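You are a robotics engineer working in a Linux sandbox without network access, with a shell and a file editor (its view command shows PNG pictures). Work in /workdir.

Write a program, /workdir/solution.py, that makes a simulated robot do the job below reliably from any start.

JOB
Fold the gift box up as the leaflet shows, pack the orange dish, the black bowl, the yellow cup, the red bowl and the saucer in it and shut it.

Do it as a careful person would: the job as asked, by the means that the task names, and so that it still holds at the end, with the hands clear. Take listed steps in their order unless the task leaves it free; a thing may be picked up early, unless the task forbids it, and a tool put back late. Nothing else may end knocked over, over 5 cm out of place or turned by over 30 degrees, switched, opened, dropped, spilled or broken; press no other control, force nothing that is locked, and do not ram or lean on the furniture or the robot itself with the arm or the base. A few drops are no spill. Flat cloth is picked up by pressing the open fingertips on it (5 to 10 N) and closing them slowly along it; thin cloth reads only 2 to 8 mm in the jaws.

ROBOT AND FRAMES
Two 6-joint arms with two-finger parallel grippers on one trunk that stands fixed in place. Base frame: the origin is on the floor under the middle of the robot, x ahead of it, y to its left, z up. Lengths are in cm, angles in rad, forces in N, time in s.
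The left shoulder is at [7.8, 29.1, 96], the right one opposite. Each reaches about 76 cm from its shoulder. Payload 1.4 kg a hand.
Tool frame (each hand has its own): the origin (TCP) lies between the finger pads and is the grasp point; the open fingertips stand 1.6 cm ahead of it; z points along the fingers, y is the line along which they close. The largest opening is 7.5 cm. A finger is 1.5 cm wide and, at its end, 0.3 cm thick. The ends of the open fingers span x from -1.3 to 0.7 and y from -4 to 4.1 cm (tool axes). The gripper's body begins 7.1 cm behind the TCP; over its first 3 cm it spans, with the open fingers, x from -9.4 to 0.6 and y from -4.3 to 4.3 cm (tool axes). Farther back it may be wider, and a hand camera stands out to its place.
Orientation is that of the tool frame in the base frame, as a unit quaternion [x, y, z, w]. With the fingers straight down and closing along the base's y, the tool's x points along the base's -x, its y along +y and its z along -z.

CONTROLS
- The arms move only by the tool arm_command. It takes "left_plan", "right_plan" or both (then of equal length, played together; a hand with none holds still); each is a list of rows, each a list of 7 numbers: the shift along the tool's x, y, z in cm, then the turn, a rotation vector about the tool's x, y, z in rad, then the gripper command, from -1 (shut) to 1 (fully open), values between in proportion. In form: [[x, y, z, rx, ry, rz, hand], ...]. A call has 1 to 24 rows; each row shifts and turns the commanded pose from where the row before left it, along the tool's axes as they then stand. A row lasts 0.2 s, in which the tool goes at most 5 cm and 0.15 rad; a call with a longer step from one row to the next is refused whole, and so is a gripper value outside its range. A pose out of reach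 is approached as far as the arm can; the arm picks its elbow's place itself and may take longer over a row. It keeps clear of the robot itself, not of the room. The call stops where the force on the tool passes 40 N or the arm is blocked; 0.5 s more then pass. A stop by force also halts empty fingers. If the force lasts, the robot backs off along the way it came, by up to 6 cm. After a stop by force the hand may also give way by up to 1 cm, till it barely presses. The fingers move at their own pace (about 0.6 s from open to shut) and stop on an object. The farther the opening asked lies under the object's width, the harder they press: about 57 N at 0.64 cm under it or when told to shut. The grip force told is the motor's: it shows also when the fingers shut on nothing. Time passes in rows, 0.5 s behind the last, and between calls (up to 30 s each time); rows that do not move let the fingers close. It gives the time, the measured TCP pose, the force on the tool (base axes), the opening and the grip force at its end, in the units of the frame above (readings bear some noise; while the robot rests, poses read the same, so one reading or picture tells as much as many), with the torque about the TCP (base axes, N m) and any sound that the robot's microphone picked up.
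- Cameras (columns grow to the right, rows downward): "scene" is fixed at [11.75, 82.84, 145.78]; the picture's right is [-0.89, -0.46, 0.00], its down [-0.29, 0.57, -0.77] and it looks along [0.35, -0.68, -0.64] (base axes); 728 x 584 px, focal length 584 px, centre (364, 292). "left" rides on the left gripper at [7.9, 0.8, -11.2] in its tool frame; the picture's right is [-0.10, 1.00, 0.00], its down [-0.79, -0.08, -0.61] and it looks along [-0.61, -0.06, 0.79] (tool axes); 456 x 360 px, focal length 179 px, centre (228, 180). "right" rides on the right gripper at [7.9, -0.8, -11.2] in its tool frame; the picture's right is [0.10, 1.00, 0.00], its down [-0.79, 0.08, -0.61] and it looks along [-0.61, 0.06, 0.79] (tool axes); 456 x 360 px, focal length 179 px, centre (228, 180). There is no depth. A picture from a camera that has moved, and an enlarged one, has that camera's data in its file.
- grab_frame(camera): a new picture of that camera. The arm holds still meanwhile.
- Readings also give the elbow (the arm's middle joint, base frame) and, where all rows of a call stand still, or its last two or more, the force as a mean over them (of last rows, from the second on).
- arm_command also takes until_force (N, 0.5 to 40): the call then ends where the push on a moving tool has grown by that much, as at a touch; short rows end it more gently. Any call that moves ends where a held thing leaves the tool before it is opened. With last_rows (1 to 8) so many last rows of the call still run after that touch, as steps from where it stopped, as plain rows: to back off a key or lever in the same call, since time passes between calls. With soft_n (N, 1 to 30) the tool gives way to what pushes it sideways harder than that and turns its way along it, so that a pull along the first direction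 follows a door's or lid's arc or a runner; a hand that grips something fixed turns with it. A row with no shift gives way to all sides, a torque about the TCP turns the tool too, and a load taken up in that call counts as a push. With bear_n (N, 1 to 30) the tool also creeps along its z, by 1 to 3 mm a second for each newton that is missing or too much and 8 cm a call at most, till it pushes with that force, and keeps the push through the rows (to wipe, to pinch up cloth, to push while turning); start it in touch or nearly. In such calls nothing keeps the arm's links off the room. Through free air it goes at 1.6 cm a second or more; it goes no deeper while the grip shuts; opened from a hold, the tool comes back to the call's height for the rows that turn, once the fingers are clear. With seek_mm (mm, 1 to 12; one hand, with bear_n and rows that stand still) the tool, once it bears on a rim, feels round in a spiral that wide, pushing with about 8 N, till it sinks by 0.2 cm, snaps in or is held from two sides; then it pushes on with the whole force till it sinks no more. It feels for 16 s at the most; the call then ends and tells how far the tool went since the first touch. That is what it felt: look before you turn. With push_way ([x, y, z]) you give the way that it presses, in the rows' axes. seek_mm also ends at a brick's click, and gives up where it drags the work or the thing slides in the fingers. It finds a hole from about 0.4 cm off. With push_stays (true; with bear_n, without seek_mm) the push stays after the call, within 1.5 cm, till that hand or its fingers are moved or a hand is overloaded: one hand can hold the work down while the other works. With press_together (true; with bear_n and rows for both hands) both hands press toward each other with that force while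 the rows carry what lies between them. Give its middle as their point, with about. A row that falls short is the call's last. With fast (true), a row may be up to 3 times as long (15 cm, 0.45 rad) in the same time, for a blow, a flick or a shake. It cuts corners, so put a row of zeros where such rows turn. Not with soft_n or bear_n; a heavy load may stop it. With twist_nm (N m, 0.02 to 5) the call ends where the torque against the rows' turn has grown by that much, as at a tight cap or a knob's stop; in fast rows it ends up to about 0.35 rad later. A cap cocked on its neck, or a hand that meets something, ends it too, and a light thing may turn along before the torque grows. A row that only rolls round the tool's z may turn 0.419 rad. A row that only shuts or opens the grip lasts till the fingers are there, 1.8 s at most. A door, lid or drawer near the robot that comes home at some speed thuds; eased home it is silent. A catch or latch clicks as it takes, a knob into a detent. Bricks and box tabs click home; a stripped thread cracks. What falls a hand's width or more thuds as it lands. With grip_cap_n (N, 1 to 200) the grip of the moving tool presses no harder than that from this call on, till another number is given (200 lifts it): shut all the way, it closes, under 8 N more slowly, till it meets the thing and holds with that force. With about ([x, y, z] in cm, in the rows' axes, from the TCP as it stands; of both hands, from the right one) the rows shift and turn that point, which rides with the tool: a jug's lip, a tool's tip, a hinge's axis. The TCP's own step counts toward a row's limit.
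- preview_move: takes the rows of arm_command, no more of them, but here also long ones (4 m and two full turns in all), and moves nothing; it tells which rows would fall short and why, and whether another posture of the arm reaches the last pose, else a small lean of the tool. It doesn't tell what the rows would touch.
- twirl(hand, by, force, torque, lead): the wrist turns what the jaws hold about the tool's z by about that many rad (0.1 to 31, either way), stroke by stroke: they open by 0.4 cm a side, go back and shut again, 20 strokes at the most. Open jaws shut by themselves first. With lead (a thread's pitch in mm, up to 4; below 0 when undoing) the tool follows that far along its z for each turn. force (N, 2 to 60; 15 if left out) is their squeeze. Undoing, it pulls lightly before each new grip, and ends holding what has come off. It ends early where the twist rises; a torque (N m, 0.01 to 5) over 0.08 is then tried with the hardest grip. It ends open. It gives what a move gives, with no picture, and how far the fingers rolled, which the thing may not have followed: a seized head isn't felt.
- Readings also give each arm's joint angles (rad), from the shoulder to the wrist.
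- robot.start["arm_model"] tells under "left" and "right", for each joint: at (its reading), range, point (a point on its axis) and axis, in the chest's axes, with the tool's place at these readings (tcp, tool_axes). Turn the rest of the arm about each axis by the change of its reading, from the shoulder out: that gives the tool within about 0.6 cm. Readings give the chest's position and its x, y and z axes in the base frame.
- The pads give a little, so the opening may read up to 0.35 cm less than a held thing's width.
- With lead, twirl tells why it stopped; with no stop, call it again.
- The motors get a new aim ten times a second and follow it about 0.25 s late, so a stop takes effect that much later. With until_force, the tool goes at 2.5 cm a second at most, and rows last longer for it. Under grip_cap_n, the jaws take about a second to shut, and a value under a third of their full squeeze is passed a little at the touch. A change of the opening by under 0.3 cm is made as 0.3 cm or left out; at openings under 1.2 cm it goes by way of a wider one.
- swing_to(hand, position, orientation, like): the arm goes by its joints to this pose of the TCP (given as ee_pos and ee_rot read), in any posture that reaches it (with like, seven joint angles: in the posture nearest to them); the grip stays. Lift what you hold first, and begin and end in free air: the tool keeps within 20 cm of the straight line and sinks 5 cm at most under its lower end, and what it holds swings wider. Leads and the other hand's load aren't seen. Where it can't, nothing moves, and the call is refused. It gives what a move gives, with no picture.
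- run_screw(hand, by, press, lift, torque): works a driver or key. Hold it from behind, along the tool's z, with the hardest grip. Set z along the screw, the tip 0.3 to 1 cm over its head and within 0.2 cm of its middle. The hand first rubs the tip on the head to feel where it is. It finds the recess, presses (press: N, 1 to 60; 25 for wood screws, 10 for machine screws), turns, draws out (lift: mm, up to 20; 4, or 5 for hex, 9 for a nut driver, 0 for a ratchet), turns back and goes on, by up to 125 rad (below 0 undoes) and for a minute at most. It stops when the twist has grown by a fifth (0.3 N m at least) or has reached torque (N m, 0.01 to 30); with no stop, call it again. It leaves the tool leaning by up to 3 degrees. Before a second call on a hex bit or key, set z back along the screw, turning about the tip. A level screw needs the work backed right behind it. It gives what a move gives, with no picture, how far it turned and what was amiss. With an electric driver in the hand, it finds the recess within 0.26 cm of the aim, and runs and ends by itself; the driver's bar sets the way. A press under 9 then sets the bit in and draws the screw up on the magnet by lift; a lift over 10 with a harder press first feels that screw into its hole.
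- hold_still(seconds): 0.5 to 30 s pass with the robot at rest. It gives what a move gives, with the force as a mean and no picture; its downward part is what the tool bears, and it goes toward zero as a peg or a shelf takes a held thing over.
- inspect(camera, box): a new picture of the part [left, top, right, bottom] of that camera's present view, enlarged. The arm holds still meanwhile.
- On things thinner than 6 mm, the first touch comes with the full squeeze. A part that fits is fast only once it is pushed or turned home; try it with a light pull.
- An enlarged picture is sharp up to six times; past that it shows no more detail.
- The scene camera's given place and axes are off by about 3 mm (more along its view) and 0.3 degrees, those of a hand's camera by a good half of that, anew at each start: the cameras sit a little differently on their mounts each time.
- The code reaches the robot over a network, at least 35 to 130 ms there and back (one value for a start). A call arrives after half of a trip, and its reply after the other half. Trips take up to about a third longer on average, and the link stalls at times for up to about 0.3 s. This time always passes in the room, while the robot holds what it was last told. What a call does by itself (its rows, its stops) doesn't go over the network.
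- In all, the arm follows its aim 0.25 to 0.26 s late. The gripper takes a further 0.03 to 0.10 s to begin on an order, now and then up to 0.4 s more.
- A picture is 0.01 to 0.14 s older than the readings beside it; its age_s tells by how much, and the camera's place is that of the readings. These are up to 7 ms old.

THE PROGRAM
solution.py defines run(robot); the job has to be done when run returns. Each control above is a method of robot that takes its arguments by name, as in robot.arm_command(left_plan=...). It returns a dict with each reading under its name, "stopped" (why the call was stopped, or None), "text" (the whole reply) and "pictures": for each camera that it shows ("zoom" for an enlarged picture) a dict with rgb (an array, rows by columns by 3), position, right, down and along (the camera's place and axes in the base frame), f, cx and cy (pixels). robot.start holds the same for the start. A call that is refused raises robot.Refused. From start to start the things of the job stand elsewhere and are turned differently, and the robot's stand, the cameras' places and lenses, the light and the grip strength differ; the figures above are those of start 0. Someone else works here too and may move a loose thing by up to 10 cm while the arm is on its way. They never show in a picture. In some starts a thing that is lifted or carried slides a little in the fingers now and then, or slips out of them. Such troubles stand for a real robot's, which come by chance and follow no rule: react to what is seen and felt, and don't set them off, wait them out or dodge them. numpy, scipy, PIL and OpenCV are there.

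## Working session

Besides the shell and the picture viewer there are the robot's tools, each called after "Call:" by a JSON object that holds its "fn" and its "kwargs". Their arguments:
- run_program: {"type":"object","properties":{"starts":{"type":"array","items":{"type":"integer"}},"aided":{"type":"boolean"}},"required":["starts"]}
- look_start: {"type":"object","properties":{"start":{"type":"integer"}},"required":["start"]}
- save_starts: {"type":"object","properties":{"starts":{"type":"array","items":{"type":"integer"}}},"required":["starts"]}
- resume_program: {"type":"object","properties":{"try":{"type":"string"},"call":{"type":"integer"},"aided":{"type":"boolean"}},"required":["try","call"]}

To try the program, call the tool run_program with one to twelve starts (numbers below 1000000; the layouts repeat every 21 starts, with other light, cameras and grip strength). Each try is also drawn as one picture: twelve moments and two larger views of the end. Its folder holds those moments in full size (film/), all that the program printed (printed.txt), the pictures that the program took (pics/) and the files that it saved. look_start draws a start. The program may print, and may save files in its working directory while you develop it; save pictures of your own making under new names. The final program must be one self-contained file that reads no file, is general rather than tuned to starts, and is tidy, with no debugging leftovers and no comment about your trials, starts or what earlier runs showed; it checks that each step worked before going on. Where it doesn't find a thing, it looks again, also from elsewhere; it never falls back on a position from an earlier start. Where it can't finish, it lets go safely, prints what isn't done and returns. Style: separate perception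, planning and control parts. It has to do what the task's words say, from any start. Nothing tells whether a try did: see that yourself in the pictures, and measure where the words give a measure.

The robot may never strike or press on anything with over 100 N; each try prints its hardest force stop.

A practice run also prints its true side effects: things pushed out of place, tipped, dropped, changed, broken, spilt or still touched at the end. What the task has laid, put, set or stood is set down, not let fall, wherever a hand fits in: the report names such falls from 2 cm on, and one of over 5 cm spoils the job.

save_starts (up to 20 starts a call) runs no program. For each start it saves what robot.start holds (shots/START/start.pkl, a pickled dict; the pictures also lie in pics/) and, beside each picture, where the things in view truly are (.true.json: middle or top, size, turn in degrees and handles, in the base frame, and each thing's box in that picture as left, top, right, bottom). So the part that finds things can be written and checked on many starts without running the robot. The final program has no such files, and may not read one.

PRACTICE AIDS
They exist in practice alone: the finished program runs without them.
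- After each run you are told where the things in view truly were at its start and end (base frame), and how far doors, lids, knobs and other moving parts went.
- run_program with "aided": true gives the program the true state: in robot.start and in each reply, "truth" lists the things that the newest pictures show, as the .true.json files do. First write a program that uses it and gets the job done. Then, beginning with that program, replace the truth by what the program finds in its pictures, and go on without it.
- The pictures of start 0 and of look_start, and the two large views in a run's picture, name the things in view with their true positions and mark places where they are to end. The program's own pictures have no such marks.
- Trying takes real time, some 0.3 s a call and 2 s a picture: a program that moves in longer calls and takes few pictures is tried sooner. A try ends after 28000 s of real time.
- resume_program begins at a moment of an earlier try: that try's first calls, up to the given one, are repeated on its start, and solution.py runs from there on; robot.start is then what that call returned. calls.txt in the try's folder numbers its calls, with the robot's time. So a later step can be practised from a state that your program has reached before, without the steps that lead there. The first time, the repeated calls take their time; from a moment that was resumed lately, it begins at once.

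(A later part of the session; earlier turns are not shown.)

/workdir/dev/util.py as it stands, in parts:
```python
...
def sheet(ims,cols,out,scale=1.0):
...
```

```bash
cd /workdir && python3 dev/c.py 78
```

```text
1: Pns16 Bns60 Piw16 D [V0] Pfs6 [V1] Pfs8 [V2] Pfs9 Paro D [V3] Pfs11 [V0] Pfs11 D [V1] Pfs24 Bfs63 Ffs75 D Ffs80 D Ffs80 D Fns79 Fns82 Fns84 nfe85 ffe84(b92) nbe85 fbe85 @362Ra:46,1,25 @375Br:36,54,10 @396Tu:90,77,102 [click, click] @418Se:89,90,89 Pnw4 D Pnw22 Bnw65 Fnw97 [V0] PFw1 [V1] PFw18 BFw64 FFw96 D Pflap18 Bflap64 Fflap78 @568Li:~11,-1 @584Pu:~36,-0 Paco Pacb Pacy Pacr Pacs @706Sh:~90,92 |end 735 t1757 wall 2106

2: Pns12 D Pns26 Bns64 Piw14 [V2] Pfs8 D [V3] Pfs12 [V0] Pfs13 D [V1] Pfs27 Bfs63 Ffs79 Ffs80 Parr D Ffs81 Fns82 D Fns82 nfe85 ffe85 nbe85 fbe85 @341Ra:43,4,25 @354Br:30,54,12 @373Tu:62,62(b46),19(b51) D [the right hand can't reach [39. -0. 92.]] [the box isn't as planned] @398Tu:~48,43(b30),12(b35) D @421Tu:90,76,103 [the box isn't as planned] @440Se:90,76(b25),103(b124) [click, click] [STOP456 F] @444Tu:89,92(b23),88(b126) D [STOP495 blk] @480Tu:90,94(b24),86(b127) [the box isn't as planned] @498Tu:90(b101),94(b27),86(b129) @506Pi:90,94,86(b110) [the box isn't as planned] @518Se:90,94(b28),86(b54) [the box isn't as planned] @521Tu:90,94(b42),86(b102) D @543Tu:89,88(b78),91(b101) @564Pi:89,88(b78),92(b101) @575Se:89,92,87 [STOP588 F] Pnw1 Pnw18 Bnw64 Fnw99 [V2] PFw19 BFw64 FFw97 D Pflap18 Bflap64 Fflap77 @696Li:~13,-1 @711Pu:~37,-0 Paco Pacb Pacy Pacr Pacs @820Sh:~90,92 |end 849 t2015 wall 2340

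3: Pns14 Parr D Bns58 Piw17 D [V0] Pfs3 [V1] Pfs12 D [V2] Pfs23 Bfs65 Ffs79 Ffs86 Fns79 Fns84 D nfe85 D ffe84(b93) [the yellow cup isn't where it was] nbe~0 nbe85 fbe85 @311Ra:47,1,22 @325Br:25,58,13 @348Tu:90,79,100 [the yellow cup isn't where it was] @366Se:90,79,100 @370Pi:90,80,99 [click, click] D [the box isn't as planned] [the right hand can't reach [ 49. -18.  9] @393Tu:90,80(b30),99(b89) D [the box isn't as planned] @418Tu:90,80(b25),99(b30) D [the box isn't as planned] @441Tu:90,80(b46),98(b106) [STOP462 blk] @450Tu:89,92(b47),87(b105) @471Se:90,92,87 Pnw10 Bnw65 Fnw92 [V0] PFw8 [V1] PFw10 [the yellow cup isn't where it was] D [V2] PFw11 [V3] PFw26 BFw65 FFw98 Pflap17 Bflap64 Fflap78 [the yellow cup isn't where it was] [right hand SHORT: row 14] [a move fell short] [the right hand can't reach [42. -4. 89.]] [the right hand can't reach [42. -4. 88.]] Pary! [right hand SHORT: row 2 ] [a move fell short] [the right hand can't reach [41. -4. 89.]] [the right hand can't reach [41. -4. 88.]] [the yellow cup isn't where it was] D [the yellow cup isn't where it was] Pary! [the yellow cup isn't where it was] D [the yellow cup isn't where it was] Pary! [the yellow cup isn't where it was] D [the yellow cup isn't where it was] Pary! [the yellow cup isn't where it was] D [the yellow cup isn't where it was] Pary! [the yellow cup isn't where it was] D [the yellow cup isn't where it was] Pary! [the yellow cup isn't where it was] D [the yellow cup isn't where it was] Pary! [the yellow cup isn't where it was] D [the yellow cup isn't where it was] Pary! [the yellow cup isn't where it was] D [the yellow cup isn't where it was] Pary! [the yellow cup isn't where it was] D [the yellow cup isn't where it was] Pary! [the yellow cup isn't where it was] D [the yellow cup isn't where it was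] Pary! [the yellow cup isn't where it was] D [the yellow cup isn't where it was] Pary! [the yellow cup isn't where it was] D [the yellow cup isn't where it was] Pary! [the yellow cup isn't where it was] [right hand SHORT: row 14] [a move fell short] [the right hand can't reach [ 48. -21.  9] [the right hand can't reach [ 48. -21.  9] D [right hand SHORT: row 1 ] [a move fell short] Pary [the right hand can't reach [ 48. -21.  9] [the right hand can't reach [ 48. -21.  9] [the right hand can't reach [ 48. -21.  9] Pary |sol.Failed: no attempt to park the yellow cup has worked |end 757 t1862 wall 2279

4: Pns18 Bns64 Piw16 [V0] Pfs2 D [V1] Pfs7 [V2] Pfs18 Bfs64 Ffs79 Ffs82 Fns82 Fns86 D nfe85 ffe85 nbe85 D fbe84 @253Ra:46,1,25 @266Br:32,55,10 @287Tu:90,80,99 [click, click] @307Se:89,91,89 D Pnw12 Pnw16 Bnw59 Fnw95 D [V0] PFw2 [V1] PFw11 D [V2] [STOP428 F] PFw15 [STOP443 F] BFw78(b15) FFw100 D Pflap18 Bflap64 Fflap78 @503Li:~14,-1 @520Pu:~36,-0 Paco Pacb Pacy Pacr Pacs @630Sh:~89,92 |end 657 t1530 wall 1907

5: Parr Pars D Pns11 Bns35 D Bns62 Piw11 [V2] Pfs11 [V3] Pfs23 Bfs63 Ffs85 D Fns82 Fns84 nfe84 ffe85(b93) nbe84 fbe79(b88) @250Ra:39,6(b21),26(b8) @264Br:34,59,9 [click, click] @283Tu:90,81,98(b106) @301Se:89,90,89 D Pnw19 [STOP337 F] Bnw16 D Pnw19 Bnw64 Fnw100 [V2] PFw11 D [V3] PFw19 BFw62 FFw100 Pflap20 Bflap64 Fflap77 @474Li:~3,12 D @499Li:~8,15 @516Pu:~13,39(b28) Paco Pacb Pacy Pacr Pacs @629Sh:~33,77(b58) @678Sh:~30,77(b62) @719Sh:~51,78(b33) D @778Sh:~13,~70 @808Sh:~21,79 @837Sh:~22,79 @867Sh:~31,79 D [the box isn't as expected] @907Sh:~19,~78 @919Sh:~23,78 @946Sh:~40,80(b55) [the box isn't as expected] D @986Sh:20,79 @1023Sh:20,80 @1059Sh:~90,70(b88) |end 1110 t2927 wall 3598

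6: Pns2 D Pns18 Bns16 D Bns64 Piw18 D [V1] Pfs1 [V2] Pfs8 D [V3] Pfs8 [V0] Pfs10 D [V1] Pfs9 [V2] Pfs17 Bfs13 Bfs62 Ffs83 Fns81 Ffs83 [the red bowl isn't where it was] Parr! |sol.Failed: the red bowl isn't to be seen |end 402 t933 wall 1081

7: Pns0 Pns9 Pns19 Bns65 D Piw15 [V1] [STOP88 F] Pfs1 [V2] Pfs10 [V3] Pfs22 Bfs63 Ffs81 Ffs86 D Fns79 Fns83 nfe85 ffe84 nbe81 [the red bowl can't be seen from close by] Parr [the red bowl isn't where it was] Parr Parr D fbe84 @322Ra:46,1,26 @343Br:33,55,9 @362Tu:42,64(b39),18(b43) @379Tu:90,70(b83),109 @397Se:90,70(b82),108 @405Pi:90,70(b83),109 D @428Tu:90,77,102 [click, click] @450Se:89,89,90 Pnw12 D Pnw16 Bnw60 Fnw95 [V1] PFw9 [V2] PFw12 D [V3] PFw26 BFw65 FFw98 D Pflap9 Pflap22 Bflap64 Fflap74 @661Li:~6,8 @676Li:~10,9 @690Pu:27,20 [the box isn't as expected] Paco! Paco Pacb Pacy Pacr Pacs! |sol.Failed: the saucer isn't to be seen |end 964 t2206 wall 2470

9: Pns18 Bns63 Piw17 D [V0] Pfs0 [V1] Pfs6 [V2] [STOP94 blk] Pfs16(b6) Bfs64 Ffs79 Ffs81 Ffs83 Fns84 Parr D Fns84 nfe85 [the right hand can't reach [ 53. -13.  8] ffe~-0 [the right hand can't reach [ 53. -13.  8] ffe~0 [the right hand can't reach [40. -9. 97.]] [the right hand can't reach [40. -9. 98.]] [the right hand can't reach [ 52. -13.  8] ffe~-1 [the right hand can't reach [40. -9. 96.]] [the right hand can't reach [40. -9. 97.]] D ffe84(b93) nbe85 fbe84 @295Ra:48,1,22 D @322Br:29,56,12 @348Tu:90,78,101 [click, click] @366Se:90,92,87 Pnw15 Bnw64 Fnw94 [V0] PFw0 D [V1] PFw0 [V2] PFw10 D [V3] PFw28 BFw64 FFw99 D Pflap18 Bflap65 Fflap77 @541Li:~11,0 @557Pu:~36,1 Paco [the black bowl isn't where it was] Pacb [the box isn't as expected] Pacb! [the box isn't as expected] Pacb! D Pacb Pacy Pacr Pacs @741Sh:88,93 |end 796 t1938 wall 2388

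10: Pns10 D Pns19 Bns63 Piw17 [V1] Pfs7 [V2] Pfs23 Bfs63 Ffs81 D Ffs85 Fns82 Fns85 nfe83 ffe78(b87) nbe84 fbe81 @229Ra:43,1,26 @242Br:34,57,8 [click, click] @261Tu:90,81,98(b106) @280Se:89,91,88 Pnw5 Pnw8 Pnw14 Pars D Pnw20 Bnw63 Fnw100 [V1] PFw1 [V2] PFw12 D [V3] PFw12 D [V0] PFw12 D [V1] PFw13 D [V2] PFw12 D [V3] PFw9 D [V0] PFw13 D [V1] PFw12 [V2] PFw13 D BFw64 FFw101 D Pflap14 Pflap24 Bflap65 Fflap76 Parr @700Li:~5,10 @715Li:~8,12 @729Pu:~26,39(b12) Paco Pacb Pacy Pacr Pacs @841Sh:16,75 @874Sh:~19,77 @898Sh:18,78 @926Sh:18(b26),78(b70) D @965Sh:~26,79(b71) @990Sh:18(b30),79(b67) @1023Sh:20(b30),79(b68) D @1067Sh:~40,79(b57) @1094Sh:~31,79(b66) D @1130Sh:20(b29),79 @1166Sh:20(b30),79(b69) @1202Sh:20(b28),79 D [the left hand can't reach [ 40. -10.  96] @1246Sh:~23,126(b77) [the box isn't as planned] @1271Sh:~-0,59(b74) @1282Sh:~-0,59(b74) |sol.Failed: no attempt to shut the lid has worked |end 1282 t3098 wall 3512

11: Pns13 Bns22 Bns60 Piw14 Parr D [V1] Pfs7 [V2] Pfs24 Bfs64 Ffs85 Fns82 Fns85 nfe81 D D D ffe85(b93) D nbe85 fbe84 @299Ra:45,1,23 @319Br:24,56,14 @339Tu:59,63(b23),17(b62) [the box isn't as planned] @357Tu:~51,57(b25),16(b46) @365Tu:90,70(b83),108 @384Se:90,70(b83),108 @391Pi:52,53,62 D @419Tu:90,76,103 [click, click] @439Se:89,90,89 D Pnw15 Pnw18 Bnw61 Fnw99 [V1] PFw6 [V2] PFw22 BFw63 FFw100 D Pflap16 Bflap61 Fflap78 @588Li:~12,-1 @604Pu:~36,-0 Paco Drab Pacb Pacy Pacr Dras Pacs! |sol.Failed: the saucer isn't to be seen |end 879 t1986 wall 2333

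13: Pns18 Bns52 Piw17 D [V3] Pfs10 [V0] Pfs10 [V1] Pfs11 [V2] Pfs11 [V3] Pfs25 Bfs64 Ffs81 Ffs86 Fns80 Fns85 nfe85 ffe79(b87) nbe84 fbe84 @281Ra:46,1,28 @295Br:30,58,11 @316Tu:90,70(b83),108 @337Se:90,70(b78),108 @347Pi:90,73(b83),106 [click, click] @359Se:89,90,89 Pnw17 [STOP390 F] Bnw17 D Bnw65 Fnw99 [V3] PFw14 BFw64 FFw100 D Pflap18 Bflap64 Fflap79 @497Li:13,-1 @516Pu:~41,~-2 Paco [the box isn't as expected] Pacb! [the box isn't as expected] Pacb! [the box isn't as expected] Pacb! D Pacb Dray! Dray Pacy Pacr Pacs! @872Sh:~89,92 |end 901 t2013 wall 2290

18: Pns12 D Pns21 Bns63 D Piw16 [V0] Pfs9 [V1] Pfs10 D [V2] Pfs17 Bfs65 Ffs82 D Fns82 Ffs84 nfe85 ffe80 nbe85 fbe84 @257Ra:44,3,26 [STOP287 blk] @271Br:94(b43),26(b8),0(b25) @298Br:62,9(b21),11(b1) Parr Pars D @373Br:28,58,11 @393Tu:64,68(b29),18(b68) @411Tu:90,70(b83),108 @428Se:90,70(b83),108 @436Pi:90,70(b83),108 @447Se:90,70(b83),108 @456Pi:90,70(b81),109 D [the box isn't as planned] @482Tu:90,70(b39),107 @492Tu:49,54,62 @511Tu:48,52,62 D @541Tu:48,52,61 @561Tu:48,50,61 D @594Tu:48,52,61 @613Tu:90,76,103 [click, click] @633Se:89,89,90 D Pnw5 [STOP671 F] Pnw11 [the right hand can't reach [ 59. -13.  8] D Pnw12 Bnw64 Fnw99 [V0] PFw3 [V1] PFw8 D [V2] PFw23 BFw63 FFw93 Pflap9 D Pflap23 Bflap64 Fflap77 @837Li:12,-1 @856Pu:~36,-0 Paco Pacb Pacy Pacr Pacs! |sol.Failed: the saucer isn't to be seen |end 1097 t2548 wall 2847
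```

```bash
cd /workdir && cat src/c_see2.py && grep -n "class Dish" -A32 src/b_models.py
```

```text
# ======================================================================================
# Perception: the table, the leaflet and the dishes
# ======================================================================================

KINDS = ["table", "card", *DISHES]
KIND_COLOUR = np.array([(-0.08, -0.22, 0), (0.22, -0.35, 0.07)] + [d.colour for d in DISHES.values()], np.float32)
KIND_SPREAD = np.array([(0.045, 0.045, 0.4), (0.06, 0.06, 0.4)] + [d.spread for d in DISHES.values()], np.float32)


def colour_kinds(view):
    """What each pixel's colour is most like, once the cast and the light on table and card are taken out."""
    colour = np.dstack([chroma(view.log), view.log.mean(2)])
    spots = view.on_level(np.dstack(np.meshgrid(*map(np.arange, view.hidden.shape[::-1]))), TABLE)
    ground = (view.hidden == 0) & (np.abs(spots[..., 0] - 45) < 28) & (np.abs(spots[..., 1]) < 58)
    for tolerance in (0.16, 0.1, 0.08):
        off = colour[..., None, :2] - KIND_COLOUR[:2, :2]
        distance = np.linalg.norm(off, axis=-1)
        alike = ground[..., None] & (distance < tolerance)
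        if alike.sum() > 500:
            colour[..., :2] -= np.median(off[alike], 0)
    weight = alike.any(-1).astype(np.float32)
    overall = np.average(colour[..., 2], weights=weight + 1e-6)
    light, weight = (cv2.GaussianBlur(image, (0, 0), 14) for image in (weight * colour[..., 2], weight))
    colour[..., 2] -= (light + 0.02 * overall) / (weight + 0.02)
    misfit = (((colour[..., None, :] - KIND_COLOUR) / KIND_SPREAD) ** 2).sum(-1) + 2 * np.log(KIND_SPREAD).sum(1)
    return misfit.argmin(-1).astype(np.int16)


def level_grid(middle, half, step):
    xs, ys = (np.arange(middle[k] - half[k], middle[k] + half[k], step) for k in (0, 1))
    return np.dstack(np.broadcast_arrays(xs[:, None], ys, middle[2]))


def kinds_on_grid(view, kinds, grid):
    """The kind that the picture shows at each point of a grid; -1 where it shows none."""
    seen = view.shows(grid.reshape(-1, 3)).reshape(grid.shape[:2])
    return np.where(seen, cv2.remap(kinds, view.project(grid)[0].astype(np.float32), None, cv2.INTER_NEAREST), -1)


def centroid(pixels):
    moments = cv2.moments(cv2.convexHull(pixels.astype(np.float32)))
    return vec(moments["m10"], moments["m01"]) / max(moments["m00"], 1e-6)


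def find_dish(view, kinds, dish, around, half):
    """The middle of a dish's foot, searched for on the level of a point, and how well (0 to 1) it is seen."""
    step, rim = 0.3, 16
    grid = level_grid(around + 0.85 * dish.height * UP, np.add(half, rim * step), step)
    shown, own = kinds_on_grid(view, kinds, grid), KINDS.index(dish.name)
    offsets = np.arange(-rim, rim + 1) * step
    beyond = np.hypot(offsets[:, None], offsets) - dish.radius
    disc, ring = (mask.astype(np.float32) / mask.sum() for mask in (beyond < -0.15, np.abs(beyond - 1.3) < 0.5))
    clutter = np.select([shown == own, shown > KINDS.index("card"), shown < 0], [2.0, 1.0, 0.45])
    scores = cv2.filter2D(1.0 * (shown == own), -1, disc) - cv2.filter2D(clutter, -1, ring)
    scores = scores[rim:-rim, rim:-rim]
    centre = grid[rim:-rim, rim:-rim].reshape(-1, 3)[scores.argmax()] - 0.85 * dish.height * UP
    pixels = np.argwhere(cv2.medianBlur(np.uint8((kinds == own) & (view.hidden == 0)), 3))[:, ::-1]
    for _ in range(3):
        halo = cv2.convexHull(view.project(centre + dish.points * vec(1.25, 1.25, 1))[0].astype(np.float32))
        blob = pixels[inside(halo[:, 0], pixels)]
        if len(blob) > 20 and view.shows(centre + dish.points).all():
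            found, modelled = view.on_level([centroid(blob), centroid(view.project(centre + dish.points)[0])],
                                            centre[2] + dish.height)
            centre = centre + found - modelled
    return centre, float(scores.max())


class Room:
    """The table's outline, the leaflet that stands on it and the dishes that lie about."""

    STEP = 0.5
    GRID = level_grid(vec(55, 0, TABLE), (50, 85), STEP)
    SURE = 0.6

    def __init__(self):
        self.bare, self.seen = np.zeros((2, *self.GRID.shape[:2]))      # counts of pictures
        self.outline = self.leaflet = None
        self.dishes = {}

    def survey(self, views, box):
        """Maps the table and the leaflet."""
        for view in views:
            shown = kinds_on_grid(view, colour_kinds(view), self.GRID)
            self.seen += shown >= 0
            self.bare += shown == KINDS.index("table")
        to_card = cKDTree(card_points(box)[:, :2]).query(self.GRID[..., :2], distance_upper_bound=5)[0]
        table = cv2.morphologyEx(np.uint8(self.bare > 0.3 * self.seen), cv2.MORPH_OPEN, np.ones((5, 5))) > 0
        labels = cv2.connectedComponents(np.uint8(table | (to_card < 4)))[1]
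        table &= labels == labels.flat[to_card.argmin()]
        if table.sum() > 1000:
            self.outline = ConvexHull(self.GRID[table][:, :2]).equations
            self.leaflet = self.find_leaflet(to_card < 1.2)

    def find_leaflet(self, under_card):
        """The leaflet's foot is a line with open table before and beside it, and none to be seen behind it."""
        evidence = np.where(under_card | (self.bare > 0), 1, np.where(self.seen > 0, -1, 0)).astype(np.float32)
        evidence *= self.table_margin(self.GRID) > 0
        offsets = level_grid(vec(0, 0, 0), (26.01, 26.01), self.STEP)
        found = []
        for yaw in np.arange(-40, 41, 2) * DEG:
            behind, beside = np.moveaxis(offsets @ rz(yaw), -1, 0)[:2]
            beside = np.abs(beside) - Leaflet.WIDTH / 2
            template = np.where((behind > 0) & (beside < 0), -1.0, 1.0) * (np.abs(behind) < 4) * (beside < 4)
            scores = cv2.filter2D(evidence, -1, template.astype(np.float32))
            found.append((scores.max(), *self.GRID.reshape(-1, 3)[scores.argmax(), :2], yaw))
        return Leaflet(*max(found)[1:])

    def find_dishes(self, views, names):
        """Notes where dishes lie, each from the best of some pictures; returns the names of those that are seen.

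        A dish that was seen before is looked for near that place, another one all over the table.
        """
        for view in views:
            view.hide(self.leaflet.hull, 0.3)
        kinds, found = [colour_kinds(view) for view in views], []
        for name in names:
            area = (self.dishes[name], (13, 13)) if name in self.dishes else (vec(48, 0, TABLE), (36, 68))
            sightings = [find_dish(view, kind, DISHES[name], *area) for view, kind in zip(views, kinds)]
            sightings = [row for row in sightings if row[1] > self.SURE and self.table_margin(row[0]) > 0]
            if sightings:
                self.dishes[name] = max(sightings, key=lambda row: row[1])[0]
                found.append(name)
        return found

    def table_margin(self, points):
        return -(points[..., :2] @ self.outline[:, :2].T + self.outline[:, 2]).max(-1)

    def leaflet_distance(self, points):
        return self.leaflet.distance(points) if self.leaflet else np.full(points.shape[:-1], math.inf)

    def dish_distance(self, name, points):
        dish, local = DISHES[name], points - self.dishes[name]
        return np.hypot(np.maximum(np.linalg.norm(local[..., :2], axis=-1) - dish.radius, 0),
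                        np.maximum(local[..., 2] - dish.height, 0))
330:class Dish:
331-    """A round dish.  Its colour is log(R / G), log(B / G) and the log of its brightness over the table's."""
332-
333-    def __init__(self, name, diameter, height, foot, colour, spread):
334-        self.name, self.radius, self.height = name, diameter / 2, height
335-        self.colour, self.spread = vec(*colour), vec(*spread)
336-        self.flare = math.atan2((diameter - foot) / 2, height)
337-        circle = arm_plane(np.arange(20) * math.pi / 10)[0]
338-        self.points = np.vstack([circle * self.radius + height * UP, circle * foot / 2,
339-                                 circle * (0.3 * diameter + 0.2 * foot) + height / 2 * UP])
340-
341-
342-DISHES = {dish.name: dish for dish in (
343-    Dish("orange dish", 5.0, 1.9, 3.2, (0.57, -0.5, -0.2), (0.14, 0.14, 0.35)),
344-    Dish("black bowl", 4.4, 2.0, 2.4, (0.08, -0.08, -0.95), (0.07, 0.07, 0.4)),
345-    Dish("yellow cup", 4.0, 2.2, 3.5, (0.29, -0.87, -0.35), (0.1, 0.25, 0.45)),
346-    Dish("red bowl", 4.8, 2.0, 2.8, (0.84, -0.18, -0.45), (0.2, 0.09, 0.35)),
347-    Dish("saucer", 5.4, 1.6, 4.0, (0.08, -0.14, 0.46), (0.05, 0.05, 0.22)))}
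348-
349-
350-class Leaflet:
351-    """A board that leans back on a stand."""
352-
353-    WIDTH, HEIGHT, LEAN, DEPTH = 42.6, 30.0, 30 * DEG, 17.0
354-
355-    def __init__(self, x, y, yaw):
356-        self.foot, self.rot = vec(x, y, TABLE), rz(yaw) @ ry(self.LEAN)
357-        sides = (-self.WIDTH / 2, self.WIDTH / 2)
358-        self.hull = self.foot + np.vstack([corners((0,), sides, (0, self.HEIGHT)) @ self.rot.T,
359-                                           corners((self.DEPTH,), sides, (0,)) @ rz(yaw).T])
360-
361-    def distance(self, points):
362-        local = (points - self.foot) @ self.rot
```

```bash
cd /workdir && for s in 7 11 18 13; do echo == $s; grep "spot saucer" runs/078_start$s/detail.txt | tail -3; done; echo; grep -h "spot red" runs/078_start6/detail.txt | tail -3; grep -h "spot yellow" runs/078_start3/detail.txt | head -4; grep -n "isn't where" -B3 runs/078_start3/detail.txt | head -20; grep -n "isn't where" -B3 runs/078_start6/detail.txt | head; cat dev/util.py
```

```text
== 7
 822 spot saucer 0.96 [57.4 35.6 74. ] ([57.6, 35.1, 74.8], 0)
 824 spot saucer 0.84 [57.6 35.6 73.9] ([57.6, 35.1, 74.8], 0)
 835 spot saucer 0.36 [46.2  2.2 74.3] ([46.5, 1.7, 75.1], 0)
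== 11
 736 spot saucer 0.92 [47.1 41.9 74. ] ([47.6, 41.8, 74.8], 0)
 738 spot saucer 0.84 [47.2 41.8 73.9] ([47.6, 41.8, 74.8], 0)
 750 spot saucer 0.40 [46.  -0.4 74.3] ([46.3, -0.1, 75.1], 0)
== 18
 954 spot saucer 0.99 [58.1 57.6 74. ] ([58.7, 57.4, 74.8], 0)
 956 spot saucer 0.64 [59.2 57.6 73.6] ([58.7, 57.4, 74.8], 0)
 968 spot saucer 0.40 [43.5  1.4 74.3] ([43.6, 1.7, 75.1], 0)
== 13
 752 spot saucer 0.96 [65.6 42.3 74. ] ([65.3, 42.0, 74.8], 0)
 754 spot saucer 0.74 [65.9 42.4 74.1] ([65.3, 42.0, 74.8], 0)
 766 spot saucer 0.44 [37.8 -7.7 74.3] ([37.3, -7.6, 75.1], 0)

 281 spot red bowl 0.26 [27.5  8.  74. ] ([28.3, 8.4, 75.0], 0)
 633 spot yellow cup 0.03 [40.7 -5.9 74. ] ([30.9, -13.8, 75.1], 0)
 645 spot yellow cup 0.05 [43.9 -3.9 74. ] ([30.9, -13.8, 75.1], 0)
 654 spot yellow cup 0.06 [44.5 -3.7 74. ] ([30.9, -13.8, 75.1], 0)
 663 spot yellow cup 0.06 [43.6 -4.1 74. ] ([30.9, -13.8, 75.1], 0)
204-259 Swing ffe r(-0.7,1.0,-1.2) 36s 44,0,0(e0.4) ffe 93/84  
205-## 273 Swing nbe l(-0.7,-1.0,-1.6) ((0, -12.3), array([0.38, 0.  , 0.  ]), np.float64(3.141592653589793))
206- 275 look hand sh0.89/199/2 44,0,0(e0.3) iw 18/16 nfe 90/85 fs 83 fbe -6
207:  ! swing the near back ear: the yellow cup isn't where it was
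--
281-348 Tuck iw r(0.0,1.0,0.0) 45s 44,0,-1(e0.2) fw 89/90 wt 83/79 iw 106/100  
282-## 366 Seat iw r(0.0,-1.0,0.0) None
283- 369 look hand sh0.76/116/6 44,1,-1(e0.3) wt 83/79 iw 106/100 nfe 84/90 fs 82/89
284:  ! seat the inner wall: the yellow cup isn't where it was
--
435-## 536 Slide box r(3.1) None
436-  538 bigsag r [ -3.  35. -41.  -5. -11.   5.]
437- 539 look hand sh0.90/137/3 51,-12,18(e0.4) nw 93 Fw 9
438:  ! slide the box: the yellow cup isn't where it was
--
510-## 630 Park yc r(0.0,0.0) None
511-  632 RESYNC r [-12.  50. -77.  16.  -2.  -1.]
512- 633 spot yellow cup 0.03 [40.7 -5.9 74. ] ([30.9, -13.8, 75.1], 0)
513:  ! park the yellow cup: the yellow cup isn't where it was
--
211-267 Flatten fs r(0.0,1.0,0.0,0.5) 28s 32,-7,-26(e0.5) fs 82/83  
212-## 278 Park rb l(0.0,0.0) None
213- 281 spot red bowl 0.26 [27.5  8.  74. ] ([28.3, 8.4, 75.0], 0)
214:  ! park the red bowl: the red bowl isn't where it was
import json,glob,os,numpy as np,cv2
from PIL import Image
np.set_printoptions(precision=2, suppress=True, linewidth=200)
def last(): return sorted(glob.glob('/workdir/runs/*'))[-1]
def run(n): return glob.glob(f'/workdir/runs/{n:03d}_*')[0]
def load(path):
    c=json.load(open(path[:-4]+'.json'))
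    c={k:(np.array(v) if isinstance(v,list) else v) for k,v in c.items()}
    c['rgb']=np.array(Image.open(path).convert('RGB'))
    return c
def proj(c,P):
    d=np.asarray(P,float)-c['position']
    z=d@c['along']
    return np.stack([c['cx']+c['f']*(d@c['right'])/z,c['cy']+c['f']*(d@c['down'])/z],-1)
def sheet(ims,cols,out,scale=1.0):
    ims=[Image.open(i).convert('RGB') if isinstance(i,str) else (Image.fromarray(i) if isinstance(i,np.ndarray) else i) for i in ims]
    w=int(max(i.width for i in ims)*scale);h=int(max(i.height for i in ims)*scale)
    W=Image.new('RGB',(w*cols,h*((len(ims)+cols-1)//cols)))
    for k,im in enumerate(ims):
        s=min(w/im.width,h/im.height)
        W.paste(im.resize((int(im.width*s),int(im.height*s)),Image.LANCZOS),((k%cols)*w,(k//cols)*h))
    W.save(out)
```

```bash
cd /workdir && python3 -c "
import sys; sys.path.insert(0,'dev')
from util import *
sheet(['runs/078_start7/o0835.jpg','runs/078_start18/o0968.jpg','runs/078_start6/o0281.jpg','runs/078_start3/o0275.jpg','runs/078_start3/o0369.jpg','runs/078_start3/o0633.jpg'],3,'tmp/a.jpg',0.62)"; ls runs/078_start3/pics | head -5; ls runs/078_start3/pics | wc -l; cat runs/078_start3/pics/*275*true* 2>/dev/null | head -c 300
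```

```text
000_left.json
000_left.png
000_right.json
000_right.png
000_scene.json
420
```

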